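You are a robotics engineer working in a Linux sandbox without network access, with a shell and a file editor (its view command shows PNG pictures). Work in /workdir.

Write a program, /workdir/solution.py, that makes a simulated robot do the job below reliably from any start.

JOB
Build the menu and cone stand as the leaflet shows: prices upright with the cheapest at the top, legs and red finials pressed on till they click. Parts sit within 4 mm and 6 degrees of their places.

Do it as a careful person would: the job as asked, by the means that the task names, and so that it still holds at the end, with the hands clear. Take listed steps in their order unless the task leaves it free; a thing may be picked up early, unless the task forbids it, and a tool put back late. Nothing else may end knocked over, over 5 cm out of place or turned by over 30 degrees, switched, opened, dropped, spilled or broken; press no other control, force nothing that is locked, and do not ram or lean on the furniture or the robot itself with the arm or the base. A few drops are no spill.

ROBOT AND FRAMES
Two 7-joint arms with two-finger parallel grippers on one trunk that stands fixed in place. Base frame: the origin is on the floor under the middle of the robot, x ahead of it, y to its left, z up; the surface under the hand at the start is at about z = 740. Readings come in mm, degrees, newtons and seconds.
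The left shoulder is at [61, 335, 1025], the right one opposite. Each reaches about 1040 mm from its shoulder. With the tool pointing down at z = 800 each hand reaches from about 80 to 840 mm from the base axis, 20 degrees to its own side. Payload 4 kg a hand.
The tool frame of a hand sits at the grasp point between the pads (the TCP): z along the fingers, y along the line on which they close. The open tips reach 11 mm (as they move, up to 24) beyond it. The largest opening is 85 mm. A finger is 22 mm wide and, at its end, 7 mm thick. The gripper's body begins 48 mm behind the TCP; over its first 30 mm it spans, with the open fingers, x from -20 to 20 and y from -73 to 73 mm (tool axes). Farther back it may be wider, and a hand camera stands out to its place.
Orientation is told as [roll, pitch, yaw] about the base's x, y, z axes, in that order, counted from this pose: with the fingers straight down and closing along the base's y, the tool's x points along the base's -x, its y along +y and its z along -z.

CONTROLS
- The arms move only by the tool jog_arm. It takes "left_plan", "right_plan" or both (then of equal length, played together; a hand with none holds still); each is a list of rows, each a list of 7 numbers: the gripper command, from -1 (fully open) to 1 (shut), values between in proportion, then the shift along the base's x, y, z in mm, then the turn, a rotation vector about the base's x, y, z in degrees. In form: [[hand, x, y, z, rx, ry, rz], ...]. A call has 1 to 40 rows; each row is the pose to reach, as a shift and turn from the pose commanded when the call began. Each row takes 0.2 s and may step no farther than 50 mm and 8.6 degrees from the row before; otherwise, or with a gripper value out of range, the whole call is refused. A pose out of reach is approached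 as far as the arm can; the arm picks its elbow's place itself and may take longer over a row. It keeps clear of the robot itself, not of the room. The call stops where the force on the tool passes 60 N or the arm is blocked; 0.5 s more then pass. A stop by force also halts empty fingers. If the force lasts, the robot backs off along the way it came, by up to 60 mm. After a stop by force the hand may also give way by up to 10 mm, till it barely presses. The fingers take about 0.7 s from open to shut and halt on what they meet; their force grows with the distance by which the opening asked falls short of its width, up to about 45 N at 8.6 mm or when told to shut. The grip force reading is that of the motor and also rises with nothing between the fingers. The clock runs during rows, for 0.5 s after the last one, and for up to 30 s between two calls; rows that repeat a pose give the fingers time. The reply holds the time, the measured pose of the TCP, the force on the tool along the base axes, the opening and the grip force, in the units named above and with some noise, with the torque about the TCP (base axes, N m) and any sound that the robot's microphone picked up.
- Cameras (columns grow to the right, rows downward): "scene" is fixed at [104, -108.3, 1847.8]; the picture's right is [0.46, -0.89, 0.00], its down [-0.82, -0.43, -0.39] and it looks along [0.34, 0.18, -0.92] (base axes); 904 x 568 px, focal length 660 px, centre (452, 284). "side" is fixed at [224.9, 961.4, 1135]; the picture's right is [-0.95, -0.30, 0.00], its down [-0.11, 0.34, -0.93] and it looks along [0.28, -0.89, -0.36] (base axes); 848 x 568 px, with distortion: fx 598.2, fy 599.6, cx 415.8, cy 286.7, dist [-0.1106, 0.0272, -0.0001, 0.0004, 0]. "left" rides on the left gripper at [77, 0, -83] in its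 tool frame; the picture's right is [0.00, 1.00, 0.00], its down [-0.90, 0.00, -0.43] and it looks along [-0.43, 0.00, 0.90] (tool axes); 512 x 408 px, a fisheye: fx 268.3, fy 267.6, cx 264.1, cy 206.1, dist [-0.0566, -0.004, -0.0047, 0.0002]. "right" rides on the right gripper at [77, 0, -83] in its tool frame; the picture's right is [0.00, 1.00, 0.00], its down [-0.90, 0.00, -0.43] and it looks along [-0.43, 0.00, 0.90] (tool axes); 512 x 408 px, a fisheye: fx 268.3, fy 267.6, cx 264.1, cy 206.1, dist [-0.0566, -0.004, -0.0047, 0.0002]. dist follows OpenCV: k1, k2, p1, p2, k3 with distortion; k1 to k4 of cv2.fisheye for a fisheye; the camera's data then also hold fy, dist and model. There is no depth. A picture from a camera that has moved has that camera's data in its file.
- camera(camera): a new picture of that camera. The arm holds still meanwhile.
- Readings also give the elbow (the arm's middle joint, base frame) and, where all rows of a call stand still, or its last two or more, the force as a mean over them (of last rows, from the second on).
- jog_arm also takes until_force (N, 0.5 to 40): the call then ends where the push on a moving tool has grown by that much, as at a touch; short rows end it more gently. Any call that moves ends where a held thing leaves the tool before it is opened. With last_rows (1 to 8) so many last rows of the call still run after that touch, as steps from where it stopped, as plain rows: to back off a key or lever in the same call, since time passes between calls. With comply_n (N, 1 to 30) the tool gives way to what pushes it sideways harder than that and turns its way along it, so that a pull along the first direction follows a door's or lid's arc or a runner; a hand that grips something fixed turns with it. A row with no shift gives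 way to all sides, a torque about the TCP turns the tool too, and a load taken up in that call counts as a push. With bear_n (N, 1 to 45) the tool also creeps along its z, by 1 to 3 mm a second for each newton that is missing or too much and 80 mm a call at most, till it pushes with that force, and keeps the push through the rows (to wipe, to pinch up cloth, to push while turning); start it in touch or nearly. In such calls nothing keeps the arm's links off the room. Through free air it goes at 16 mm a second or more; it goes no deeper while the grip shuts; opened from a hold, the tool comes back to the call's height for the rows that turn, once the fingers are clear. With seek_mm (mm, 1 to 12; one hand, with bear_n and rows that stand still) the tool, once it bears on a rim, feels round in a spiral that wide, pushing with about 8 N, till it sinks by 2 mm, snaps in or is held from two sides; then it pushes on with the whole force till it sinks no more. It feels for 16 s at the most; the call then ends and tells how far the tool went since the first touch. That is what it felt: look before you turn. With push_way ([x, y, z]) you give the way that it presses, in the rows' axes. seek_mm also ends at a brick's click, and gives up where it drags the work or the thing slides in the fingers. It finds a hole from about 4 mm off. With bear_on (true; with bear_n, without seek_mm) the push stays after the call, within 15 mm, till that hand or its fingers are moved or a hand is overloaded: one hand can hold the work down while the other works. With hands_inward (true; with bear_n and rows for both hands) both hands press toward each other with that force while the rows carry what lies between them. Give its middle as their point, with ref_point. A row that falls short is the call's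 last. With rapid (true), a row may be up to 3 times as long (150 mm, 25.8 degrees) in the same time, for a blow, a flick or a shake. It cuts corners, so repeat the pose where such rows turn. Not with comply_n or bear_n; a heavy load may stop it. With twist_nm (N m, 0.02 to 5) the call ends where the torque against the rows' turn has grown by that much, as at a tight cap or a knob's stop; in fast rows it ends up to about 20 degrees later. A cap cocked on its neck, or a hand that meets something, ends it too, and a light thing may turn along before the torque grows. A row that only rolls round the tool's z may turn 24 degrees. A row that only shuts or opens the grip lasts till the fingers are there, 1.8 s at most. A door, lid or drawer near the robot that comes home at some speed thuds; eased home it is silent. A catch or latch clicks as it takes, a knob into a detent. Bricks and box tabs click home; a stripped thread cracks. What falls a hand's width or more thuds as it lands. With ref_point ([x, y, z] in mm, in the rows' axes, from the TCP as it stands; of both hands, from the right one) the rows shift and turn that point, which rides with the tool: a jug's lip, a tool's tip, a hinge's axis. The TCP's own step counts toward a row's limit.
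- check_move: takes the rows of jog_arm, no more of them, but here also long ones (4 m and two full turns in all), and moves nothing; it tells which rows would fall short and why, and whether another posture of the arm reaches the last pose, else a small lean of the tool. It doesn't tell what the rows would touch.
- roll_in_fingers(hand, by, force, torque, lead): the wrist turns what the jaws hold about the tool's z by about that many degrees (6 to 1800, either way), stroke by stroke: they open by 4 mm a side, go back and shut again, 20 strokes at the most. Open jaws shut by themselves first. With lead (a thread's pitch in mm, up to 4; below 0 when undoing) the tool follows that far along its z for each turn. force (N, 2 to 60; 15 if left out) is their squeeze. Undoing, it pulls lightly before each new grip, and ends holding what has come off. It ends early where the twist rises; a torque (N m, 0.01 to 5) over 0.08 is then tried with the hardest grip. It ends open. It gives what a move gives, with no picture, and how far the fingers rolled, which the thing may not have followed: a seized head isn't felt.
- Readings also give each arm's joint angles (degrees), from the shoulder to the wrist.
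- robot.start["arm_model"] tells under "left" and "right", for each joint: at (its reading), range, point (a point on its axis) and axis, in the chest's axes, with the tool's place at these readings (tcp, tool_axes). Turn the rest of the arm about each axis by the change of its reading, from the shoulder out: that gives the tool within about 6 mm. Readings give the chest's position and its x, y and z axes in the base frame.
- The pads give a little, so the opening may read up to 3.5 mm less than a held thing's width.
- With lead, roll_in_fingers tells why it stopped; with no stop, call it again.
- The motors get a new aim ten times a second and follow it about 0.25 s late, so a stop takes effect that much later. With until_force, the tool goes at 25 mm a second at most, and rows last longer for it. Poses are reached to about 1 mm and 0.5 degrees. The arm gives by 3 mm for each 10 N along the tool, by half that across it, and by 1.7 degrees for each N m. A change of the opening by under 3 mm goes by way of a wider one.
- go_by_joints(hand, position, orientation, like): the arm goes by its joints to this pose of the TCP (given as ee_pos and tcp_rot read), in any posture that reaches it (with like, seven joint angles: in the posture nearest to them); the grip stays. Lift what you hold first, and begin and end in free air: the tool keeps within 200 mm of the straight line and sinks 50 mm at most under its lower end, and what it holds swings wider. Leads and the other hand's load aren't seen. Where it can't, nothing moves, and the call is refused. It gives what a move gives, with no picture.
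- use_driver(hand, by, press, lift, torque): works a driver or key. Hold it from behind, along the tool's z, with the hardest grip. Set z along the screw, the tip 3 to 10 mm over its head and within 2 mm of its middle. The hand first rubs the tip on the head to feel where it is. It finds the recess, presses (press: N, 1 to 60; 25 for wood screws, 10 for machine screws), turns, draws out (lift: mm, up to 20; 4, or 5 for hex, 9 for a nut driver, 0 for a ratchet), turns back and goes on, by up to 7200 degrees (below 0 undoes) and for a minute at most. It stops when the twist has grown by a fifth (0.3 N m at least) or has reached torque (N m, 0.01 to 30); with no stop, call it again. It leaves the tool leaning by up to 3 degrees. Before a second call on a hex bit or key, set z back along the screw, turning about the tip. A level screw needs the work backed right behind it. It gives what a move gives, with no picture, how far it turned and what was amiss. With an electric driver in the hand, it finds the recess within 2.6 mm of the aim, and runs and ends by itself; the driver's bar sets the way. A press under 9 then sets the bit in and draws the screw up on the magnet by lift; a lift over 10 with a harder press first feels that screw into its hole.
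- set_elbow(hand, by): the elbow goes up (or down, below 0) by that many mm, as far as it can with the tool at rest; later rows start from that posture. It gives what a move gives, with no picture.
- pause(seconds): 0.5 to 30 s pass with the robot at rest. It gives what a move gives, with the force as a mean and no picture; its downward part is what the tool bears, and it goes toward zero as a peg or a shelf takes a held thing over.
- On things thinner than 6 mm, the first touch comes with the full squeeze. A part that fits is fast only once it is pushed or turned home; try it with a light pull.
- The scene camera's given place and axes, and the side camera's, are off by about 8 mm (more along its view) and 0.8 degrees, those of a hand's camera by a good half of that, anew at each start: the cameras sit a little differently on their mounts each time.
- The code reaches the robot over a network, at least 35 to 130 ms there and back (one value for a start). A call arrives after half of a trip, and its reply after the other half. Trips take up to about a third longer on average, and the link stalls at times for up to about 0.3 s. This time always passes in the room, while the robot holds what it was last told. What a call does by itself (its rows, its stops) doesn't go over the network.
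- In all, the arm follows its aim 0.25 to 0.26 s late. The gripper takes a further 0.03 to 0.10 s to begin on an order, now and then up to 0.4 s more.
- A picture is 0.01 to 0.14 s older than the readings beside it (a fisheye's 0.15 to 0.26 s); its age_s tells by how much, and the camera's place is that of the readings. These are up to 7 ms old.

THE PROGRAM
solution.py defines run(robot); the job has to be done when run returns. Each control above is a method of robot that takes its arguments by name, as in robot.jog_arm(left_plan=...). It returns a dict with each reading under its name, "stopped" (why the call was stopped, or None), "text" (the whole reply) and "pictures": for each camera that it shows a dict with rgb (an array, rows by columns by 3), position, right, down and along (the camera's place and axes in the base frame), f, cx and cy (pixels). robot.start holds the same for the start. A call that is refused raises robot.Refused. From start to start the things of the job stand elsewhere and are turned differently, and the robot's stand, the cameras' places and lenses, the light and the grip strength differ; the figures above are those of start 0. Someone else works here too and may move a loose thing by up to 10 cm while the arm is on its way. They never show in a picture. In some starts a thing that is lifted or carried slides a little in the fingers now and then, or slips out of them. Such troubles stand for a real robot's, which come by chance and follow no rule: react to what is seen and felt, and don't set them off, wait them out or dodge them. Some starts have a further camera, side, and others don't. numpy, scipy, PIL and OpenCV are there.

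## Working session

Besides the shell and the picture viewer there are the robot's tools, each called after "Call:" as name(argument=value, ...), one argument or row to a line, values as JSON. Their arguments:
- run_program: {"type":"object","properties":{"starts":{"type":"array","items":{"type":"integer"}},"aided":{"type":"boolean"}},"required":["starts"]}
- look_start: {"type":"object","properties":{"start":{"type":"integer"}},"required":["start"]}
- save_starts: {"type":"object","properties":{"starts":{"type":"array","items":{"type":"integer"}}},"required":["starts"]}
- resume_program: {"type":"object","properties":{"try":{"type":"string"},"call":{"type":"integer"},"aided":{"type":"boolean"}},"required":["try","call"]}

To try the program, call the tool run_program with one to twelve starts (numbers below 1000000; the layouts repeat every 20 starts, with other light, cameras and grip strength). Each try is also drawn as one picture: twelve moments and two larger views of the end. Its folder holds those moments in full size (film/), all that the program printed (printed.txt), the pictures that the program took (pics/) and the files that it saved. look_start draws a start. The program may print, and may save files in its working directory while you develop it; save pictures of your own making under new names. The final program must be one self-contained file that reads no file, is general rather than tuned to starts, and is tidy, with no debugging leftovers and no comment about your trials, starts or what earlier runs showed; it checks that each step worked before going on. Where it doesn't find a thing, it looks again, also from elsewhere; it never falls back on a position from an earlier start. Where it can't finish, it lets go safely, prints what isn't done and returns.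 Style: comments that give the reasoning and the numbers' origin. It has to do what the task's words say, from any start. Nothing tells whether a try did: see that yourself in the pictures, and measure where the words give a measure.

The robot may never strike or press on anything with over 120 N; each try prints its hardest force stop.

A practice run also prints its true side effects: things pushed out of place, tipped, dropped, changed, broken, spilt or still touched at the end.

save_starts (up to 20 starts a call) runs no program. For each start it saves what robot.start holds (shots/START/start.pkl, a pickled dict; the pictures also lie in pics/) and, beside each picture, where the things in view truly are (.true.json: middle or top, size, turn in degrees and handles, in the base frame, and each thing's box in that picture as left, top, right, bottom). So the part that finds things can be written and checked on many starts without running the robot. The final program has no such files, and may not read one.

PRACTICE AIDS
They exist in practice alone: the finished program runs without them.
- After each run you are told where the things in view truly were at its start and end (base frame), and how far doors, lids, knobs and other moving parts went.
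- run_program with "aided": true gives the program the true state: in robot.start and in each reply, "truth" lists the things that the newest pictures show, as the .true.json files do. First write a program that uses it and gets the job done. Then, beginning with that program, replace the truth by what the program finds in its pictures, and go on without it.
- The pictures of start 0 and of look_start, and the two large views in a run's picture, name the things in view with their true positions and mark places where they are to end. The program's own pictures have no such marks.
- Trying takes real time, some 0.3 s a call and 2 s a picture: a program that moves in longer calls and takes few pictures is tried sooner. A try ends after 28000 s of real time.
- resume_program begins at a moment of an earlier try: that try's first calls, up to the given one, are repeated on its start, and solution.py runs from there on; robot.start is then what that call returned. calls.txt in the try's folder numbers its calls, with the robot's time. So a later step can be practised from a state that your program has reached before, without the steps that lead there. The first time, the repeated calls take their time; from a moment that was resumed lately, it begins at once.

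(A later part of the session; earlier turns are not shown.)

```bash
cd /workdir; cat src/10_geometry.py src/20_*.py
```

```text
import collections
import functools
import itertools
import math

import cv2
import numpy as np
from scipy.linalg import eigh
from scipy.sparse.csgraph import dijkstra
from scipy.spatial import KDTree
from scipy.spatial.transform import Rotation

# ======================================================================
# Poses: 4x4 matrices in mm; angles in degrees
# ======================================================================

TABLE_Z = 740.0
TOOL_DOWN = np.diag([-1.0, 1.0, -1.0])      # the tool's axes at roll = pitch = yaw = 0
X, Y, Z = np.eye(3)                         # the axes of a part or of the tool
UP = np.array([0.0, 0.0, 1.0])


def turn(vector):
    """Rotation matrix of a rotation vector."""
    return Rotation.from_rotvec(np.asarray(vector, float), degrees=True).as_matrix()


def turn_of(matrix):
    """Rotation vector of a rotation matrix."""
    return Rotation.from_matrix(matrix).as_rotvec(degrees=True)


def pose(place=(0, 0, 0), axes=None):
    T = np.eye(4)
    T[:3, 3] = place
    if axes is not None:
        T[:3, :3] = axes
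    return T


def yawed(place, yaw):
    return pose(place, turn([0, 0, yaw]))


def inverse(T):
    return pose(-T[:3, :3].T @ T[:3, 3], T[:3, :3].T)


def carry(T, points):
    return np.asarray(points, float) @ T[:3, :3].T + T[:3, 3]


def shifted(T, shift):
    return pose(T[:3, 3] + shift, T[:3, :3])


def turned(T, vector, about):
    """T turned by a rotation vector about a point, both in the base frame."""
    R = turn(vector)
    return pose(about + R @ (T[:3, 3] - about), R @ T[:3, :3])


def gap(A, B):
    """Distance and angle between two poses."""
    return (float(np.linalg.norm(A[:3, 3] - B[:3, 3])),
            float(np.linalg.norm(turn_of(A[:3, :3] @ B[:3, :3].T))))


def between(A, B, share):
    return pose(A[:3, 3] + share * (B[:3, 3] - A[:3, 3]), turn(share * turn_of(B[:3, :3] @ A[:3, :3].T)) @ A[:3, :3])


def unit(v):
    v = np.asarray(v, float)
    return v / (np.linalg.norm(v, axis=-1, keepdims=True) + 1e-12)


def angle_between(a, b):
    return math.degrees(math.acos(np.clip(unit(a) @ unit(b), -1, 1)))


def heading(v):
    return math.degrees(math.atan2(v[1], v[0]))


def level(azimuth):
    """The level unit vector of that heading."""
    return np.array([math.cos(math.radians(azimuth)), math.sin(math.radians(azimuth)), 0.0])


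class Boxes:
    """A set of oriented boxes, for asking what hides a point and what is near it."""

    def __init__(self, centres=(), axes=(), halves=()):
        self.centres = np.array(centres, float).reshape(-1, 3)
        self.axes = np.array(axes, float).reshape(-1, 3, 3)
        self.halves = np.array(halves, float).reshape(-1, 3)

    @staticmethod
    def spanning(*spans):
        """Upright boxes, each given as (x0, x1, y0, y1, z0, z1)."""
        s = np.array(spans, float).reshape(-1, 3, 2)
        return Boxes(s.mean(2), [np.eye(3)] * len(s), abs(s[..., 1] - s[..., 0]) / 2)

    @staticmethod
    def union(sets):
        sets = [Boxes()] + list(sets)
        return Boxes(*(np.concatenate([getattr(b, name) for b in sets])
                       for name in ("centres", "axes", "halves")))

    def at(self, T):
        return Boxes(carry(T, self.centres), T[:3, :3] @ self.axes, self.halves)

    def grown(self, by):
        return Boxes(self.centres, self.axes, self.halves + by)

    def hide(self, points, eye):
        """Which points have a box between them and the eye."""
        if not len(points):
            return np.zeros(0, bool)
        # Only boxes near the bundle of sight lines need the exact test.
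        middle = points.mean(0)
        sight = eye - middle
        share = ((self.centres - middle) @ sight / (sight @ sight)).clip(0, 1)
        near = (np.linalg.norm(self.centres - middle - share[:, None] * sight, axis=1)
                < np.linalg.norm(self.halves, axis=1) + np.linalg.norm(points - middle, axis=1).max())
        hidden = np.zeros(len(points), bool)
        for centre, axes, half in zip(self.centres[near], self.axes[near], self.halves[near]):
            start = axes.T @ (points - centre).T
            way = ((eye - centre) @ axes)[:, None] - start + 1e-9
            passing, span = -start / way, half[:, None] / abs(way)
            hidden |= np.maximum((passing - span).max(0), 0) < np.minimum((passing + span).min(0), 1)
        return hidden

    def clearance(self, balls, within):
        """How far each ball (x, y, z, radius) is from the nearest box, capped at `within`."""
        order = np.argsort(balls[:, 2] - balls[:, 3])
        points, radii = balls[order, :3], balls[order, 3]
        extent = np.einsum("bij,bj->bi", abs(self.axes), self.halves) + within
        # Most balls are far above most boxes, so each box only meets those that hang low enough.
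        counts = np.searchsorted(points[:, 2] - radii, self.centres[:, 2] + extent[:, 2])
        low = np.minimum.accumulate(points - radii[:, None])[counts - 1]
        high = np.maximum.accumulate(points + radii[:, None])[counts - 1]
        near = (counts > 0) & ((self.centres + extent > low) & (self.centres - extent < high)).all(1)
        best = np.full(len(balls), float(within))
        for centre, axes, half, n in zip(self.centres[near], self.axes[near], self.halves[near], counts[near]):
            out = abs((points[:n] - centre) @ axes) - half
            deepest = np.maximum(np.maximum(out[:, 0], out[:, 1]), out[:, 2])
            np.maximum(out, 0, out=out)
            apart = np.sqrt(np.einsum("ni,ni->n", out, out)) + np.minimum(deepest, 0) - radii[:n]
            np.minimum(best[:n], apart, out=best[:n])
        return best[np.argsort(order)]

    def skin(self, step):
        """Points on the boxes' faces, at most `step` apart."""
        found = []
        for centre, axes, half in zip(self.centres, self.axes, self.halves):
            ticks = [np.linspace(-1, 1, int(np.ceil(2 * h / step)) + 1) for h in half]
            grid = np.stack(np.meshgrid(*ticks), -1).reshape(-1, 3)
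            found.append(centre + (grid[abs(grid).max(1) == 1] * half) @ axes.T)
        return np.concatenate(found)


# ======================================================================
# The kit. Sizes were measured in calibrated hand-camera pictures.
# Each part's frame has z up as the part sits in the finished stand.
# ======================================================================

class Shape:
    """A part as the camera sees it (its edges) and as the hand meets it (its boxes)."""

    def __init__(self):
        self.lines, self.rounds, self.holes, self.balls = [], [], [], []
        self.solid = Boxes()        # holds the whole part
        self.core = Boxes()         # lies wholly inside it, to tell its own hidden edges

    def block(self, *span, edges=True):
        box = Boxes.spanning(span)
        self.solid = Boxes.union([self.solid, box])
        self.core = Boxes.union([self.core, box.grown(-0.3)])
        if edges:
            self.frame(*span)
        return self

    def frame(self, x0, x1, y0, y1, z0, z1):
        for z in (z0, z1):
            self.rim(x0, x1, y0, y1, z)
        for x, y in itertools.product((x0, x1), (y0, y1)):
            self.line((x, y, z0), (x, y, z1))
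        return self

    def rim(self, x0, x1, y0, y1, z):
        return self.line((x0, y0, z), (x1, y0, z), (x1, y1, z), (x0, y1, z), (x0, y0, z))

    def line(self, *corners):
        self.lines += [np.array(pair, float) for pair in zip(corners, corners[1:])]
        return self

    def round(self, x, y, z0, z1, r0, r1=None):
        """A cylinder or cone along z."""
        r1 = r0 if r1 is None else r1
        self.rounds.append((x, y, z0, z1, r0, r1))
        count = 1 if r0 == r1 else 6
        zs, rs = np.linspace(z0, z1, count + 1), np.linspace(r0, r1, count + 1)
        for i in range(count):
            outer, inner = max(rs[i:i + 2]), 0.69 * min(rs[i:i + 2])
            self.solid = Boxes.union([self.solid, Boxes.spanning(
                (x - outer, x + outer, y - outer, y + outer, zs[i], zs[i + 1]))])
            self.core = Boxes.union([self.core, Boxes.spanning(
                (x - inner, x + inner, y - inner, y + inner, zs[i] + 0.3, zs[i + 1] - 0.3))])
        return self

    def hole(self, x, y, z, r):
        self.holes.append((x, y, z, r))
        return self

    def ball(self, z, r):
        self.balls.append((z, r))
        self.solid = Boxes.union([self.solid, Boxes.spanning((-r, r, -r, r, z - r, z + r))])
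        return self

    def skin(self):
        return self.solid.skin(20)

    def outline(self, eye, step):
        """Points about `step` apart on the edges and outlines seen from `eye` (part frame).

        Returns the points, their tangents and the number of the edge each lies on.
        """
        pieces = []

        def straight(a, b):
            length = np.linalg.norm(b - a)
            count = max(2, int(length / step))
            # Corners are left out: there the picture's edge is rounded off.
            share = np.linspace(0, 1, count)[:, None] * 0.9 + 0.05 if length > 30 else \
                (np.arange(count)[:, None] + 1) / (count + 1)
            pieces.append((a + share * (b - a), np.tile(unit(b - a), (count, 1))))

        def circle(centre, r, u, v, keep=None):
            phi = np.linspace(0, 2 * np.pi, max(12, int(9 * r / step)), endpoint=False)[:, None]
            out, along = np.cos(phi) * u + np.sin(phi) * v, np.cos(phi) * v - np.sin(phi) * u
            points = centre + r * out
            shown = slice(None) if keep is None else keep(points, out)
            pieces.append((points[shown], along[shown]))

        for a, b in self.lines:
            straight(a, b)
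        for x, y, z, r in self.holes:
            circle(np.array([x, y, z]), r, X, Y)
        for x, y, z0, z1, r0, r1 in self.rounds:
            slope = (r1 - r0) / (z1 - z0)
            for z, r, cap_seen in ((z0, r0, eye[2] < z0), (z1, r1, eye[2] > z1)):
                circle(np.array([x, y, z]), r, X, Y, lambda p, out: cap_seen | (
                    ((eye - p) * (out - slope * UP)).sum(1) > 0))
            # The outline is where the wall's normal stands square to the line of sight.
            aside = np.array([eye[0] - x, eye[1] - y, 0])
            cosine = (r0 + slope * (eye[2] - z0)) / (np.linalg.norm(aside) + 1e-9)
            for side in (-1, 1):
                if abs(cosine) < 1:
                    out = level(heading(aside) + side * math.degrees(math.acos(cosine)))
                    straight(np.array([x, y, z0]) + r0 * out, np.array([x, y, z1]) + r1 * out)
                else:
                    pieces.append((np.zeros((0, 3)),) * 2)
        for z, r in self.balls:
            sight = eye - z * UP
            near = r / np.linalg.norm(sight)
            u = unit(np.cross(sight, [0.3, 0.9, 0.1]))
            circle(z * UP + r * near * unit(sight), r * math.sqrt(1 - near ** 2), u, np.cross(unit(sight), u))
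        points, tangents = (np.concatenate(column) for column in zip(*pieces))
        edges = np.concatenate([np.full(len(p), i) for i, (p, _) in enumerate(pieces)])
        seen = ~self.core.hide(points, eye)
        return points[seen], tangents[seen], edges[seen]


FOOT_TOP = 34.0
SOCKET_X, SOCKET_Y = 105.0, 52.0        # the posts' sockets, in the foot's frame
PEG_X, PEG_Y = 116.0, -42.0             # the legs' pegs; the trough's recess lies between them
PEG = 12.5
RECESS_DEPTH = 4.0
POST_TOP = 175.7                        # the post's upper shoulder, from its lower one
TENON = 26.0
PIN = 30.2
GROOVE_END = 42.0
SLAT_HEIGHT = 22.0
RAIL_HEIGHT = 15.5
LEG_TOP = 49.5
LEG_PIN = 12.2
CONE_HOLE_X = 68.0
CONE_LENGTH = 115.0
CONE_RADII = 5.0, 28.0


def make_shapes():
    """Outer edges are given 0.2 mm inside the faces, where their rounding makes them appear."""
    foot = Shape().block(-134.8, 134.8, -79.8, 79.8, 0, FOOT_TOP - 0.7)
    foot.rim(-91.3, 91.3, PEG_Y - 25.5, PEG_Y + 25.5, FOOT_TOP - 0.5)
    for s in (-1, 1):
        foot.rim(s * SOCKET_X - 10.5, s * SOCKET_X + 10.5, SOCKET_Y - 8.5, SOCKET_Y + 8.5, FOOT_TOP - 0.5)
        foot.round(s * PEG_X, PEG_Y, FOOT_TOP - 0.5, FOOT_TOP + PEG, 3.7)

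    # The post's groove opens toward its +x.
    w = 14.8
    post = Shape().block(-9.8, 9.8, -8, 8, -TENON, 0).round(0, 0, POST_TOP, POST_TOP + PIN, 4.4)
    post.block(-w, w, -w, w, 0, GROOVE_END, edges=False).block(-w, 7, -w, w, 0, POST_TOP, edges=False)
    post.rim(-w, w, -w, w, 0).line((w, -7, GROOVE_END), (w, 7, GROOVE_END))
    post.line((-w, -w, POST_TOP), (-w, w, POST_TOP)).line((7, -7, POST_TOP), (7, 7, POST_TOP))
    for s in (-1, 1):
        post.block(-w, w, 7 * s, w * s, 0, POST_TOP, edges=False)
        post.line((-w, w * s, 0), (-w, w * s, POST_TOP), (w, w * s, POST_TOP), (w, w * s, 0))
        post.line((w, 7 * s, GROOVE_END), (w, 7 * s, POST_TOP), (7, 7 * s, POST_TOP))

    slat = Shape().block(-96.3, 96.3, -5.8, 5.8, 0.2, SLAT_HEIGHT - 0.2)

    top_rail = Shape().block(-121.8, 121.8, -14.8, 14.8, 0.2, RAIL_HEIGHT)
    top_rail.block(-74.6, 74.6, -5.2, 5.2, RAIL_HEIGHT, 55.8)
    cone_rail = Shape().block(-132, 132, -28, 28, 0.2, 15)
    for s in (-1, 1):
        top_rail.hole(s * SOCKET_X, 0, RAIL_HEIGHT, 5.5)
        cone_rail.hole(s * PEG_X, 0, 15, 4.2)
    for x in (-CONE_HOLE_X, 0, CONE_HOLE_X):
        cone_rail.hole(x, 0, 15, 18.6)

    # Of the trough only the rolled rim is a clean edge.
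    trough = Shape().block(-90, 90, -24, 24, 0, 16.4, edges=False)
    for s in (-1, 1):
        trough.line((-85, 24.1 * s, 16.4), (85, 24.1 * s, 16.4)).line((90.1 * s, -20, 16.4), (90.1 * s, 20, 16.4))

    leg = Shape().round(0, 0, 0.3, LEG_TOP, 12).round(0, 0, LEG_TOP, LEG_TOP + LEG_PIN, 3.7)
    finial = Shape().ball(12.5, 12.8)
    cone = Shape().round(0, 0, 0, CONE_LENGTH, *CONE_RADII)

    # The leaflet is an A3 board that leans back by 30 degrees; its frame lies in the board,
    # at the middle of its lower edge. A prop stands behind it.
    leaflet = Shape().block(0, 3, -210, 210, 0, 300, edges=False)
    leaflet.line((0, -210, 300), (0, -210, 0), (0, 210, 0), (0, 210, 300), (0, -210, 300))
    leaflet.solid = Boxes.union([leaflet.solid, Boxes.spanning((0, 190, -210, 210, -8, 10)).at(
        pose(axes=turn([0, -30, 0])))])
    return {"leaflet": leaflet, "foot": foot, "post": post, "slat": slat, "top rail": top_rail,
            "cone rail": cone_rail, "trough": trough, "leg": leg, "finial": finial, "cone": cone}


SHAPES = make_shapes()


# ----------------------------------------------------------------------
# The hand, in the tool frame
# ----------------------------------------------------------------------

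def tip_reach(opening):
    """How far the fingertips stand beyond the TCP: 11 mm open, 24 shut, on a 57 mm link."""
    return math.sqrt(57.15 ** 2 - (opening / 2 - 4.9) ** 2) - 32.7


def finger_boxes(opening):
    """The pads, and the links that carry them."""
    y, tip = opening / 2, tip_reach(opening)
    spans = []
    for s in (-1, 1):
        spans += [(-11, 11, s * y, s * (y + 7.5), tip - 38, tip),
                  (-14, 14, s * (y + 1), s * (y + 14), tip - 46, tip - 27),
                  (-20, 20, s * (y + 1), s * (y + 31), tip - 66, tip - 38),
                  (-20, 20, 0, s * (55 + 0.22 * opening), -85, tip - 62)]
    return Boxes.spanning(*spans, (-38, 38, -40, 40, -145, -62))


def hand_boxes(opening):
    """The fingers, the body with the wrist behind it, the camera and the wrist's housing."""
    return Boxes.union([finger_boxes(opening), Boxes.spanning(
        (-52, 48, -48, 48, -360, -88), (40, 108, -25, 25, -122, -72), (20, 78, -58, 58, -198, -138))])
```

```bash
cd /workdir; cat src/30_vision.py
```

```text
# ======================================================================
# Pictures, and fitting the parts' shapes to their edges
# ======================================================================

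# Shades, as mean and spread of (ln R/G, ln B/G, mean ln level) less the table cloth's own.
# Taking the cloth as the reference cancels the camera's colour cast and exposure.
SHADES = {
    "cloth": ((0.0, 0.0, -0.05), (0.05, 0.05, 0.40)),
    "white": ((0.11, 0.09, 0.80), (0.05, 0.06, 0.28)),
    "yellow": ((0.22, -0.72, 0.45), (0.08, 0.15, 0.30)),
    "orange": ((0.52, -0.45, 0.30), (0.07, 0.09, 0.30)),
    "purple": ((0.34, 0.55, 0.10), (0.08, 0.10, 0.35)),
    "brown": ((0.35, -0.05, -0.15), (0.07, 0.07, 0.30)),
    "pink": ((0.42, 0.15, 0.60), (0.07, 0.05, 0.28)),
    "blue": ((0.04, 0.31, -0.15), (0.06, 0.08, 0.35)),
    "beech": ((0.32, -0.22, 0.42), (0.06, 0.06, 0.26)),
    "red": ((0.87, 0.04, 0.10), (0.16, 0.07, 0.40)),
}
SHADE_STEP = np.float32([0.025, 0.025, 0.1])


def shade_table():
    """Over a grid of colours: how likely each is of each shade, from 0 to 255.

    A face turned from the light is much darker than the top, and there as in glare the hue pales.
    """
    grid = np.stack(np.meshgrid(*(np.arange(-n, n + 1) for n in (60, 60, 20)), indexing="ij"), -1) * SHADE_STEP
    odds = np.zeros(grid.shape[:3] + (len(SHADES),), np.float32)
    for i, ((red, blue, light), spread) in enumerate(SHADES.values()):
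        for share, hue, lighter in ((1, 1, 0), (0.3, 0.85, -0.8), (0.12, 0.72, 0.2)):
            off = (grid - np.float32([hue * red, hue * blue, light + lighter])) / np.float32(spread)
            odds[..., i] += share * (1 + (off ** 2).sum(-1) / 8) ** -5.5
    return np.uint8(odds * (255 / (odds.sum(-1, keepdims=True) + 0.002)))


SHADE_TABLE = shade_table()


def shade_numbers(names):
    return [list(SHADES).index(name) for name in names]


class Mount:
    """How a camera truly sits against the place it reports (6 numbers, in its own axes)."""

    def __init__(self, spread_mm, spread_deg):
        self.spread = np.array([spread_mm] * 3 + [spread_deg] * 3)
        self.change = np.zeros(6)
        self.T = np.eye(4)
        self.cloth = None       # the table cloth's shade in this camera

    def move(self, step):
        self.change += step
        self.T = pose(self.change[:3], turn(self.change[3:]))


class View:
    """One picture. For a hand camera, `hand` gives the gripper's boxes in the base frame."""

    def __init__(self, picture, mount, hand=None):
        self.mount, self.hand = mount, hand or Boxes()
        u, _, v = np.linalg.svd(np.array([picture["right"], picture["down"], picture["along"]], float).T)
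        self.reported = pose(picture["position"], u @ v)
        self.focal = np.array([picture["f"], picture.get("fy", picture["f"])], float)
        self.centre = np.array([picture["cx"], picture["cy"]], float)
        self.fisheye = picture.get("model") == "fisheye"
        self.dist = np.array(picture.get("dist", [0] * 5), float)
        self.rgb = np.asarray(picture["rgb"])
        # Colour differences count double, as dark wood on the green cloth differs in little else.
        self.tones = cv2.cvtColor(self.rgb.astype(np.float32), cv2.COLOR_RGB2YCrCb) * np.float32([1, 2, 2])
        self.usable = np.zeros(self.rgb.shape[:2], np.uint8)
        self.usable[3:-3, 3:-3] = 1
        if self.fisheye:    # the picture's corners are black beyond 262 px from its middle
            rows, columns = np.indices(self.usable.shape)
            self.usable[np.hypot(columns - self.centre[0], rows - self.centre[1]) > 250] = 0

    @property
    def T(self):
        return self.reported @ self.mount.T

    def project(self, points):
        T = self.T
        p = (points - T[:3, 3]) @ T[:3, :3]
        r = np.hypot(p[..., 0], p[..., 1]) + 1e-9
        k = self.dist
        if self.fisheye:
            t = np.minimum(np.arctan2(r, p[..., 2]), 1.4)
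            scale = t * (1 + t ** 2 * (k[0] + t ** 2 * (k[1] + t ** 2 * (k[2] + t ** 2 * k[3])))) / r
        else:
            t = np.minimum(r / np.maximum(p[..., 2], 1e-6), 1.5)
            scale = t * (1 + t ** 2 * (k[0] + t ** 2 * (k[1] + t ** 2 * k[4]))) / r
        return p[..., :2] * scale[..., None] * self.focal + self.centre

    def rays(self, pixels):
        K = np.array([[self.focal[0], 0, self.centre[0]], [0, self.focal[1], self.centre[1]], [0, 0, 1]])
        undo = cv2.fisheye.undistortPoints if self.fisheye else cv2.undistortPoints
        flat = undo(np.asarray(pixels, float).reshape(-1, 1, 2), K, self.dist).reshape(-1, 2)
        return unit(np.c_[flat, np.ones(len(flat))]) @ self.T[:3, :3].T

    @staticmethod
    def inside(pixels, mask):
        height, width = mask.shape
        u, v = np.rint(pixels[..., 0]).astype(int), np.rint(pixels[..., 1]).astype(int)
        return mask[np.clip(v, 0, height - 1), np.clip(u, 0, width - 1)] > 0

    def shows(self, points, others=None):
        """The points' pixels, and which of them neither the hand nor those boxes hide."""
        pixels = self.project(points)
        seen = self.inside(pixels, self.usable)
        seen[seen] = ~Boxes.union([self.hand, others or Boxes()]).hide(points[seen], self.T[:3, 3])
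        return pixels, seen

    def clear(self, screens):
        """1 where the picture shows neither the gripper nor those boxes."""
        height, width = self.usable.shape
        pixels = np.stack(np.meshgrid(np.arange(2, width, 4), np.arange(2, height, 4)), -1)
        eye = self.T[:3, 3]
        hidden = Boxes.union([self.hand, screens]).hide(eye + 1500 * self.rays(pixels), eye).reshape(pixels.shape[:2])
        return self.usable * (cv2.resize(hidden.astype(np.float32), (width, height)) < 0.1)

    def shades(self):
        """How likely each pixel is to be of each shade: (rows, columns, shades)."""
        logs = np.log(cv2.GaussianBlur(self.rgb.astype(np.float32), (0, 0), 0.6) + 8)
        shade = np.stack([logs[..., 0] - logs[..., 1], logs[..., 2] - logs[..., 1], logs.mean(2)], -1)
        # The cloth is the commonest hue on the table's plane within the arms' reach.
        grid = np.stack(np.meshgrid(np.arange(300, 800, 12.0), np.arange(-480, 400, 12.0), [TABLE_Z]), -1)
        pixels, seen = self.shows(grid.reshape(-1, 3))
        samples = shade[pixels[seen, 1].astype(int), pixels[seen, 0].astype(int)]
        if self.mount.cloth is None:
            alike = np.linalg.norm(samples[::5, None, :2] - samples[None, ::2, :2], axis=2) < 0.04
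            self.mount.cloth = samples[::5][alike.sum(1).argmax()]
        cloth = samples[np.linalg.norm(samples[:, :2] - self.mount.cloth[:2], axis=1) < 0.07]
        if len(cloth) > 200:
            self.mount.cloth = np.median(cloth, 0)
        half = np.array(SHADE_TABLE.shape[:3]) // 2
        cell = np.rint((shade - self.mount.cloth) / SHADE_STEP).astype(int).clip(-half, half) + half
        return SHADE_TABLE[cell[..., 0], cell[..., 1], cell[..., 2]]

    def edge_samples(self, shape, T, others, sharp=True):
        """The part's edge points that this picture should show.

        Returns their places, their pixels, the edges' normals in the picture, how far
        each moves along that normal per mm of shift (a row of 3), and their edge numbers.
        """
        eye = self.T[:3, 3]
        local_eye = carry(inverse(T), eye)
        step = np.clip(4 * np.linalg.norm(local_eye) / self.focal[0], 2, 6)
        points, tangents, edges = shape.outline(local_eye, step)
        points, tangents = carry(T, points), tangents @ T[:3, :3].T
        pixels, keep = self.shows(points, others)
        points, tangents, edges, pixels = points[keep], tangents[keep], edges[keep], pixels[keep]
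        slopes = np.stack([self.project(points + 0.1 * e) - pixels for e in np.eye(3)], -1) / 0.1
        along = unit(np.einsum("nij,nj->ni", slopes, tangents))
        normals = along[:, ::-1] * [1, -1]
        keep = abs((tangents * unit(points - eye)).sum(1)) < 0.989       # not seen end-on
        if sharp:       # two edges within 2.5 px blur into one that lies between them
            i, j = KDTree(pixels).query_pairs(3.8, output_type="ndarray").T
            across = abs(((pixels[i] - pixels[j]) * normals[i]).sum(1))
            crowded = (across < 2.5) & (across > 0.6) & (abs((along[i] * along[j]).sum(1)) > 0.9) & (edges[i] != edges[j])
            keep[i[crowded]] = keep[j[crowded]] = False
        return (points[keep], pixels[keep], normals[keep],
                np.einsum("ni,nij->nj", normals, slopes)[keep], edges[keep])

    def edges_across(self, pixels, normals, reach):
        """The picture's edges on each normal, within `reach` px: their offsets and strengths (0..1)."""
        ticks = np.arange(-reach - 1.5, reach + 1.6, 0.5)
        profile = 0
        for side in (-1.2, 0, 1.2):
            at = (pixels + side * normals[:, ::-1] * [1, -1])[:, None] + ticks[:, None] * normals[:, None]
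            at = at.astype(np.float32)
            profile = profile + cv2.remap(self.tones, at[..., 0], at[..., 1], cv2.INTER_CUBIC,
                                          borderMode=cv2.BORDER_REPLICATE) / 3
        slope = np.linalg.norm(profile[:, 3:] - profile[:, :-3], axis=2)
        light = profile[:, 1:-2, 0] + 40
        before, here, after = slope[:, :-2], slope[:, 1:-1], slope[:, 2:]
        peak = (here > before) & (here >= after)
        offsets = (ticks[2:-3] + 0.25) + 0.25 * (after - before) / np.maximum(2 * here - before - after, 1e-6)
        # The camera's sharpening puts a faint echo beside each strong edge.
        peak &= here > 0.35 * cv2.dilate(here, np.ones((1, 13), np.uint8))
        contrast = here / light[:, 1:-1]
        strength = np.where(peak, contrast ** 2 / (contrast ** 2 + 0.11 ** 2), 0)
        best = np.argsort(-strength, axis=1)[:, :5]
        return np.take_along_axis(offsets * peak, best, 1), np.take_along_axis(strength, best, 1)


class Guess:
    """A part's pose under fitting. It may shift and turn about the axes of `frame`, by about `spread`."""

    def __init__(self, shape, T, frame, spread, others=None):
        self.shape, self.first, self.T, self.frame = shape, T, T, frame
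        self.spread, self.others = np.array(spread, float), others or Boxes()
        self.change = np.zeros(6)
        self.support = 0.0      # the share of its expected edge points that the pictures show
        self.firmness = 0.0     # the same for its weakest direction: a slat's sides fit also when its ends don't
        self.count = 0

    @property
    def sure(self):
        """A right fit is firm by 0.32 or more even in dim light, one caught on wrong edges by under 0.25."""
        return self.firmness > 0.28

    @property
    def evidence(self):
        """Edges shown less edges missed. Unlike their share, this doesn't favour a side with few edges."""
        return self.count * (self.support - 0.35)

    def move(self, step):
        self.change += step
        self.T = self.frame @ pose(self.change[:3], turn(self.change[3:])) @ inverse(self.frame) @ self.first


def lever(slopes, points, frame):
    """How edge points move in the picture for shifts along, and turns about, the frame's axes."""
    return np.c_[slopes @ frame[:3, :3], np.radians(np.cross(points - frame[:3, 3], slopes) @ frame[:3, :3])]


def fit(guesses, views, blur=3.0, mounts=()):
    """Move the guesses (and those mounts) till their edges lie on the pictures' edges.

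    Each edge point is drawn toward the picture's edges near it, weighted by their strength
    and by a bell whose width shrinks from `blur` px, the error allowed at the outset, to 0.5 px.
    """
    movers = list(guesses) + list(mounts)
    size = 6 * len(movers)
    spread = np.concatenate([m.spread for m in movers])
    showing = [[view for view in views if view.shows(carry(g.T, g.shape.skin), g.others)[1].any()] for g in guesses]
    widths = [blur]
    while widths[-1] > 0.5:
        widths.append(max(0.5, widths[-1] * 0.62))
    for width in widths + [0.5]:
        blocks = []
        for i, guess in enumerate(guesses):
            for view in showing[i]:
                points, pixels, normals, slopes, _ = view.edge_samples(guess.shape, guess.T, guess.others, width < 0.9)
                if not len(points):
                    continue
                rows = np.zeros((len(points), size))
                rows[:, 6 * i:6 * i + 6] = lever(slopes, points, guess.frame @ pose(guess.change[:3]))
                if view.mount in movers:
                    j = 6 * movers.index(view.mount)
                    rows[:, j:j + 6] = -lever(slopes, points, view.T)
                blocks.append((rows, *view.edges_across(pixels, normals, math.ceil(2.5 * width + 1)),
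                               np.full(len(points), i)))
        if not blocks:
            return
        rows, offsets, strengths, owner = (np.concatenate(column) for column in zip(*blocks))
        now = np.concatenate([mover.change for mover in movers])
        step = np.zeros(size)
        for _ in range(6):
            bell = strengths * np.exp(-0.5 * ((offsets - (rows @ step)[:, None]) / width) ** 2)
            weights = bell / (bell.sum(1, keepdims=True) + 0.15)
            # Neighbouring points err together, so each counts as good to twice the bell's width.
            normal = (rows.T * weights.sum(1)) @ rows / (2 * width) ** 2 + np.diag(spread ** -2.0)
            step = np.linalg.solve(normal, rows.T @ (weights * offsets).sum(1) / (2 * width) ** 2 - now / spread ** 2)
        for i, mover in enumerate(movers):
            mover.move(step[6 * i:6 * i + 6])
    shown = (strengths * (abs(offsets - (rows @ step)[:, None]) < 0.9)).max(1)
    for i, guess in enumerate(guesses):
        guess.count = int((owner == i).sum())
        guess.support = float(shown[owner == i].sum() / (guess.count + 3))
        own, prior = rows[owner == i, 6 * i:6 * i + 6], np.diag(guess.spread ** -2.0)
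        if guess.count:
            guess.firmness = float(eigh((own.T * shown[owner == i]) @ own + prior, own.T @ own + prior)[0][0])
```

```bash
cd /workdir; cat src/40_search.py
```

```text
# ======================================================================
# Finding parts that lie on the table
# ======================================================================

def resting(height, vector=(0, 0, 0)):
    return pose((0, 0, height), turn(vector))


CONE_SLOPE = math.degrees(math.atan((CONE_RADII[1] - CONE_RADII[0]) / CONE_LENGTH))

# The ways a part can lie on the table; the first is how the kit is laid out.
RESTS = {
    "leaflet": [resting(4.6, (0, 30, 0))],
    "foot": [resting(0)],
    "post": [resting(15, (0, -90, 0)) @ yawed((0, 0, 0), roll) for roll in (0, 90, 180, 270)],
    "slat": [resting(0), resting(6, (90, 0, 0))],
    "top rail": [resting(0), resting(15, (90, 0, 0))],
    "cone rail": [resting(0)],
    "trough": [resting(0), resting(16.6, (180, 0, 0))],
    "leg": [resting(0), resting(12, (0, 90, 0))],
    "finial": [resting(0), resting(10.5, (0, 81, 0))],
    "cone": [resting(4.7, (0, 90 - CONE_SLOPE, 0)), resting(CONE_LENGTH, (180, 0, 0))],
}

# Per kind: the shades that it shows, and those that must make up at least that share of it.
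LOOKS = {
    "leaflet": (["white"], ["white"], 0.6),
    "foot": (["brown"], ["brown"], 0.9),
    "post": (["beech", "brown"], ["beech"], 0.55),
    "top rail": (["brown", "blue"], ["blue"], 0.2),
    "cone rail": (["beech"], ["beech"], 0.7),
    "trough": (["white"], ["white"], 0.7),
    "leg": (["beech"], ["beech"], 0.7),
    "finial": (["red"], ["red"], 0.5),
    "cone": (["beech", "red", "white", "pink"], ["red", "pink"], 0.1),
}


class Part:
    def __init__(self, kind, shade=None):
        self.kind, self.shade, self.shape = kind, shade, SHAPES[kind]
        self.name = f"{shade} {kind}" if shade else kind
        self.looks = ([shade], [shade], 0.7) if shade else LOOKS[kind]
        self.T = None           # its pose, None while it is unknown
        self.missed = None      # while it needs a new look: the place around which to look first
        self.seat = None        # its pose in the foot's frame while it stands on the foot
        self.step = None        # the step of the leaflet that it fulfils there
        self.relays = 0         # how often it was put down on its way

    @property
    def boxes(self):
        return Boxes() if self.T is None else self.shape.solid.at(self.T)

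    def lose(self):
        self.missed = middle_of(self.shape, self.T) * [1, 1, 0] + TABLE_Z * UP
        self.T = self.seat = self.step = None


def middle_of(shape, T):
    solid = shape.solid
    return carry(T, ((solid.centres + solid.halves).max(0) + (solid.centres - solid.halves).min(0)) / 2)


def on_table(part, T, others, spread_mm=8.0, spread_deg=5.0):
    """A guess that may slide and spin on the table."""
    return Guess(part.shape, T, pose(middle_of(part.shape, T)),
                 [spread_mm, spread_mm, 0.05, 0.02, 0.02, spread_deg], others)


class TopView:
    """The pictures' shades laid over each other on level planes, seen from straight above."""

    CELL = 3.0

    def __init__(self, views, screens=None):
        """`screens` are tall things, whose shades must not be taken for something on the table behind them."""
        self.views = views
        self.masks = [view.clear(screens or Boxes()) for view in views]
        self.grid = np.stack(np.meshgrid(np.arange(130, 1090, self.CELL), np.arange(-760, 680, self.CELL)), -1)
        self.planes, self.scores = {}, {}

    def plane(self, height):
        """The shades' weighted means over the pictures, and the most cloth that any of them shows."""
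        height = 12 * round(height / 12)
        if height not in self.planes:
            points = np.dstack([self.grid, np.full(self.grid.shape[:2], TABLE_Z + height)]).reshape(-1, 3)
            sums, total = np.zeros((len(points), len(SHADES)), np.float32), np.full(len(points), 1e-4, np.float32)
            cloth = np.zeros(len(points), np.float32)
            for view, mask in zip(self.views, self.masks):
                sight = view.T[:3, 3] - points
                # Steep, near views are sharpest and show least of the parts' sides.
                weight = (sight[:, 2].clip(1) ** 2 / np.einsum("ni,ni->n", sight, sight)) ** 3
                cells = np.flatnonzero(weight > 0.01)
                pixels = view.project(points[cells])
                seen = view.inside(pixels, mask)
                cells, (u, v) = cells[seen], np.rint(pixels[seen]).astype(int).T
                weight = np.float32(weight[cells] * (view.focal[0] / sight[cells, 2]) ** 2)
                sums[cells] += weight[:, None] * view.shades[v, u]
                total[cells] += weight
                cloth[cells] = np.maximum(cloth[cells], view.shades[v, u, 0] / 255)
            size = self.grid.shape[:2]
            self.planes[height] = np.uint8(sums / total[:, None]).reshape(*size, -1), cloth.reshape(size)
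        return self.planes[height]

    def shadow(self, boxes):
        """The boxes seen from above, as a mask."""
        mask = np.zeros(self.grid.shape[:2], np.uint8)
        signs = np.array(list(itertools.product((-1, 1), repeat=3)))
        for centre, axes, half in zip(boxes.centres, boxes.axes, boxes.halves):
            corners = ((centre + (signs * half) @ axes.T)[:, :2] - self.grid[0, 0]) / self.CELL
            cv2.fillConvexPoly(mask, cv2.convexHull(np.rint(corners * 16).astype(np.int32)), 1, shift=4)
        return mask

    def score(self, part, solid):
        """For each cell, how well these boxes fit there (the part's shades within their shadow,
        cloth around it), and at what yaw."""
        shades, main, share = part.looks
        plane, cloth = self.plane(np.percentile(solid.skin(6)[:, 2], 62))
        body, main = (plane[..., shade_numbers(names)].sum(2, dtype=np.float32) / 255 for names in (shades, main))
        layers = body, main / share, cloth * (1 - 0.5 * body)
        centre = np.array(body.shape[::-1]) // 2
        mask = self.shadow(solid.grown(-1.2).at(pose((*self.grid[centre[1], centre[0]], 0))))
        ring = cv2.dilate(mask, np.ones((9, 9), np.uint8)) - cv2.dilate(mask, np.ones((3, 3), np.uint8))
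        inner, outer = (np.argwhere(m)[:, ::-1] - centre for m in (mask, ring))
        inner, outer = (p[np.random.default_rng(0).permutation(len(p))[:70]] for p in (inner, outer))
        radius = int(np.linalg.norm(outer, axis=1).max()) + 2
        width = int(2 * cv2.distanceTransform(mask, cv2.DIST_L2, 3).max()) | 1
        likely = ((cv2.blur(body, (width, width)) > 0.3) & (cv2.blur(layers[1], (radius, radius)) > 0.03)
                  & (cv2.blur(cloth, (2 * radius, 2 * radius)) > 0.25))
        rows, columns = np.nonzero(likely)
        layers = [np.pad(layer, radius) for layer in layers]
        stride = layers[0].shape[1]
        cells = ((rows + radius) * stride + columns + radius)[:, None]
        # The leaflet faces the robot; of the other shadows only a cone's tells its ends apart.
        yaws = np.arange(*{"leaflet": (-60, 60), "cone": (0, 360)}.get(part.kind, (0, 180)), min(150 / radius, 30))
        marks = []
        for yaw in yaws:
            within, around = (cells + np.rint(p @ turn([0, 0, yaw])[:2, :2].T).astype(int) @ [1, stride]
                              for p in (inner, outer))
            marks.append(layers[0].take(within).mean(1) * np.minimum(layers[1].take(within).mean(1), 1)
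                         * layers[2].take(around).mean(1))
        best, best_yaw = np.zeros_like(body), np.zeros_like(body)
        best[rows, columns], best_yaw[rows, columns] = np.max(marks, 0), yaws[np.argmax(marks, 0)]
        return best, best_yaw

    def candidates(self, part, rest, taken, count):
        """The likeliest poses of the part lying that way, outside the boxes that are taken."""
        # Of the leaflet only the lowest strip lies near one level plane.
        solid = Boxes.spanning((0, 3, -210, 210, 0, 45)) if part.kind == "leaflet" else part.shape.solid
        rest = shifted(rest, -solid.at(rest).skin(6).mean(0) * [1, 1, 0])
        key = part.name, rest.tobytes()
        if key not in self.scores:
            self.scores[key] = self.score(part, solid.at(rest))
        best, best_yaw = self.scores[key]
        best = best * (1 - self.shadow(taken))
        found = []
        while len(found) < count and best.max() > max([0.12] + [0.5 * score for score, _ in found]):
            row, column = np.unravel_index(best.argmax(), best.shape)
            T = yawed((*self.grid[row, column], TABLE_Z), best_yaw[row, column]) @ rest
            found.append((float(best[row, column]), T))
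            best *= 1 - self.shadow(solid.grown(8).at(T))
            best[row, column] = 0
        return found

    def lump(self, part, taken):
        """The middle and the long axis of the largest lump of the part's shades, up to 60 mm over the table."""
        heights = np.arange(0, 61, 12)
        layers = np.array([plane[..., shade_numbers(part.looks[0])].sum(2) / 255 * (1 - cloth)
                           for plane, cloth in map(self.plane, heights)]) * (1 - self.shadow(taken))
        layers = np.clip(layers - 0.55, 0, None)
        _, labels, stats, _ = cv2.connectedComponentsWithStats(np.uint8(layers.any(0)))
        sizes = stats[1:, cv2.CC_STAT_AREA] * self.CELL ** 2
        if not len(sizes) or sizes.max() < 250:
            return None
        cells = labels == 1 + sizes.argmax()
        points = np.c_[self.grid[cells], TABLE_Z + heights @ layers[:, cells] / layers[:, cells].sum(0)]
        centre = points.mean(0)
        axis = np.linalg.eigh(np.cov(points.T))[1][:, 2]
        return centre + axis * np.percentile((points - centre) @ axis, [2, 98]).mean(), axis


def likeness(part, T, views, others):
    """The share of the part's visible faces that the pictures show in the part's shades."""
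    shape = part.shape
    points = carry(T, shape.core.skin(7) if len(shape.core.centres) else shape.solid.grown(-7).skin(3))
    values = []
    for view in views:
        pixels, seen = view.shows(points, Boxes.union([others, shape.core.grown(-0.5).at(T)]))
        u, v = np.rint(pixels[seen]).astype(int).T
        values.append(view.shades[v, u][:, shade_numbers(part.looks[0])].sum(1) / 255)
    values = np.concatenate(values)
    return float(values.sum() / (len(values) + 1))


def nearest_views(views, place, count):
    """The pictures that show that place largest."""
    def size(view):
        sight = view.T[:3, 3] - place
        return view.shows(place + np.array([[0, 0, 0], [40, 40, 0], [-40, -40, 0], [40, -40, 0], [-40, 40, 0]]))[
            1].mean() * view.focal[0] / np.linalg.norm(sight) * unit(sight)[2]
    return sorted(views, key=size, reverse=True)[:count]


def search(part, top, others, rests):
    """The pose that fits the part best, clear of the other things, and a mark for it (0..1)."""
    best, best_mark = None, 0.0
    for score, T in sorted((c for rest in rests for c in top.candidates(part, rest, others, 6)), key=lambda c: -c[0]):
        if score * 0.8 < best_mark:
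            break
        middle = middle_of(part.shape, T)
        views = nearest_views(top.views, middle, 3)
        # The shadow hardly tells the ends of these apart; their edges do.
        for flip in (0, 180) if part.kind in ("foot", "post", "leg") else (0,):
            rough = part.kind == "leaflet"
            guess = on_table(part, turned(T, [0, 0, flip], middle), others, *((25, 8) if rough else ()))
            fit([guess], views, blur=9 if rough else 3)
            mark = score * guess.support * likeness(part, guess.T, views, others)
            if mark > best_mark:
                best, best_mark = guess.T, mark
    return best, best_mark




# ----------------------------------------------------------------------
# Parts that have fallen or been moved
# ----------------------------------------------------------------------

def afloat(part, T, others, spread_mm, spread_deg):
    """A guess that may shift and turn every way."""
    return Guess(part.shape, T, pose(middle_of(part.shape, T)), [spread_mm] * 3 + [spread_deg] * 3, others)


def is_shown(part, guess, views):
    """Whether the pictures show the part where it was fitted. Glare and shadow can cost it half its shades."""
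    return guess.sure and likeness(part, guess.T, views, guess.others) > 0.35


def locate(part, top, others, alike, seats):
    """The pose of a part that may lie in any rest, lean on something, or have dropped into one of these seats.

    `alike` are the known things of its own shades. Returns None if the pictures don't show it.
    """
    flat = (search(part, top, others, [rest])[0] for rest in RESTS[part.kind])
    tries = [(on_table(part, T, others), 2, 1.0) for T in flat if T is not None]
    tries += [(afloat(part, T, others, 3, 3), 5, 1.0) for T in seats]
    lump = top.lump(part, alike)
    for rest, sign in itertools.product(RESTS[part.kind] if lump else (), (1, -1)):
        middle, axis = lump[0], sign * lump[1]
        T = pose(axes=turn(heading(axis) * UP) @ turn((angle_between(axis, UP) - 90) * Y)) @ rest
        # A free pose always fits a little better than a flat one, so it has to be clearly better.
        tries.append((afloat(part, shifted(T, middle - middle_of(part.shape, T)), others, 8, 6), 8, 0.8))
    best, best_mark = None, 0.0
    for guess, blur, weight in tries:
        views = nearest_views(top.views, middle_of(part.shape, guess.T), 4)
        fit([guess], views, blur)
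        mark = weight * guess.evidence * likeness(part, guess.T, views, others)
        note("  try", blur, middle_of(part.shape, guess.T), guess.T[2, :3], f"f{guess.firmness:.2f} s{guess.support:.2f} n{guess.count} m{mark:.0f}")  # dev
        if mark > best_mark and is_shown(part, guess, views):
            best, best_mark = guess.T, mark
    return best


# Both faces of a slat bear a name, of this length in mm, and a price.
LABELS = {"pink": ("JAMBON", 80, "4,50"), "brown": ("NOISETTE", 93, "4,00"), "purple": ("MYRTILLE", 94, "3,50"),
          "orange": ("MIEL", 44, "3,00"), "yellow": ("CITRON", 69, "2,50"), "white": ("SUCRE", 63, "2,00")}


def lettering(shade):
    """The ink on a slat's face, from x = -88 to 88 at 2 px a mm; a C does for the euro sign."""
    name, length, price = LABELS[shade]
    face = np.zeros((2 * int(SLAT_HEIGHT), 352), np.float32)
    for text, left, width, height in ((name, -82, length, 13.5), (price + " C", 38, 43, 12.5)):
        ink = cv2.putText(np.zeros((90, 600), np.uint8), text, (10, 60), cv2.FONT_HERSHEY_SIMPLEX, 2, 255, 7)
        x, y, w, h = cv2.boundingRect(ink)
        face[9:9 + int(2 * height), 2 * (88 + left):2 * (88 + left + width)] = cv2.resize(
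            ink[y:y + h, x:x + w], (2 * width, int(2 * height)), interpolation=cv2.INTER_AREA)
    return cv2.GaussianBlur(face, (0, 0), 1.6)


def uprightness(part, views, others):
    """How much better a slat's lettering matches the way up that its pose says than the other way."""
    face = lettering(part.shade)
    rows, columns = (np.indices(face.shape) + 0.5) / 2
    inner = abs(rows - SLAT_HEIGHT / 2) < 8.5
    total = weights = 0.0
    for view in views:
        eye = carry(inverse(part.T), view.T[:3, 3])
        side = np.sign(eye[1])
        points = carry(part.T, np.stack([side * (88 - columns), side * 6 + 0 * rows, SLAT_HEIGHT - rows], -1)[inner])
        pixels, seen = view.shows(points, others)
        if seen.mean() > 0.4:
            u, v = np.rint(pixels[seen]).astype(int).T
            light = view.tones[v, u, 0]
            ink = light if part.shade in ("brown", "purple") else -light
            upright, flipped = (np.corrcoef(ink, f[inner][seen])[0, 1] for f in (face, face[::-1, ::-1]))
            weight = seen.sum() * (eye[1] / (eye @ eye)) ** 2        # as the pixels on the letters
            total, weights = total + weight * (upright - flipped), weights + weight
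    return total / weights if weights else 0.0
```

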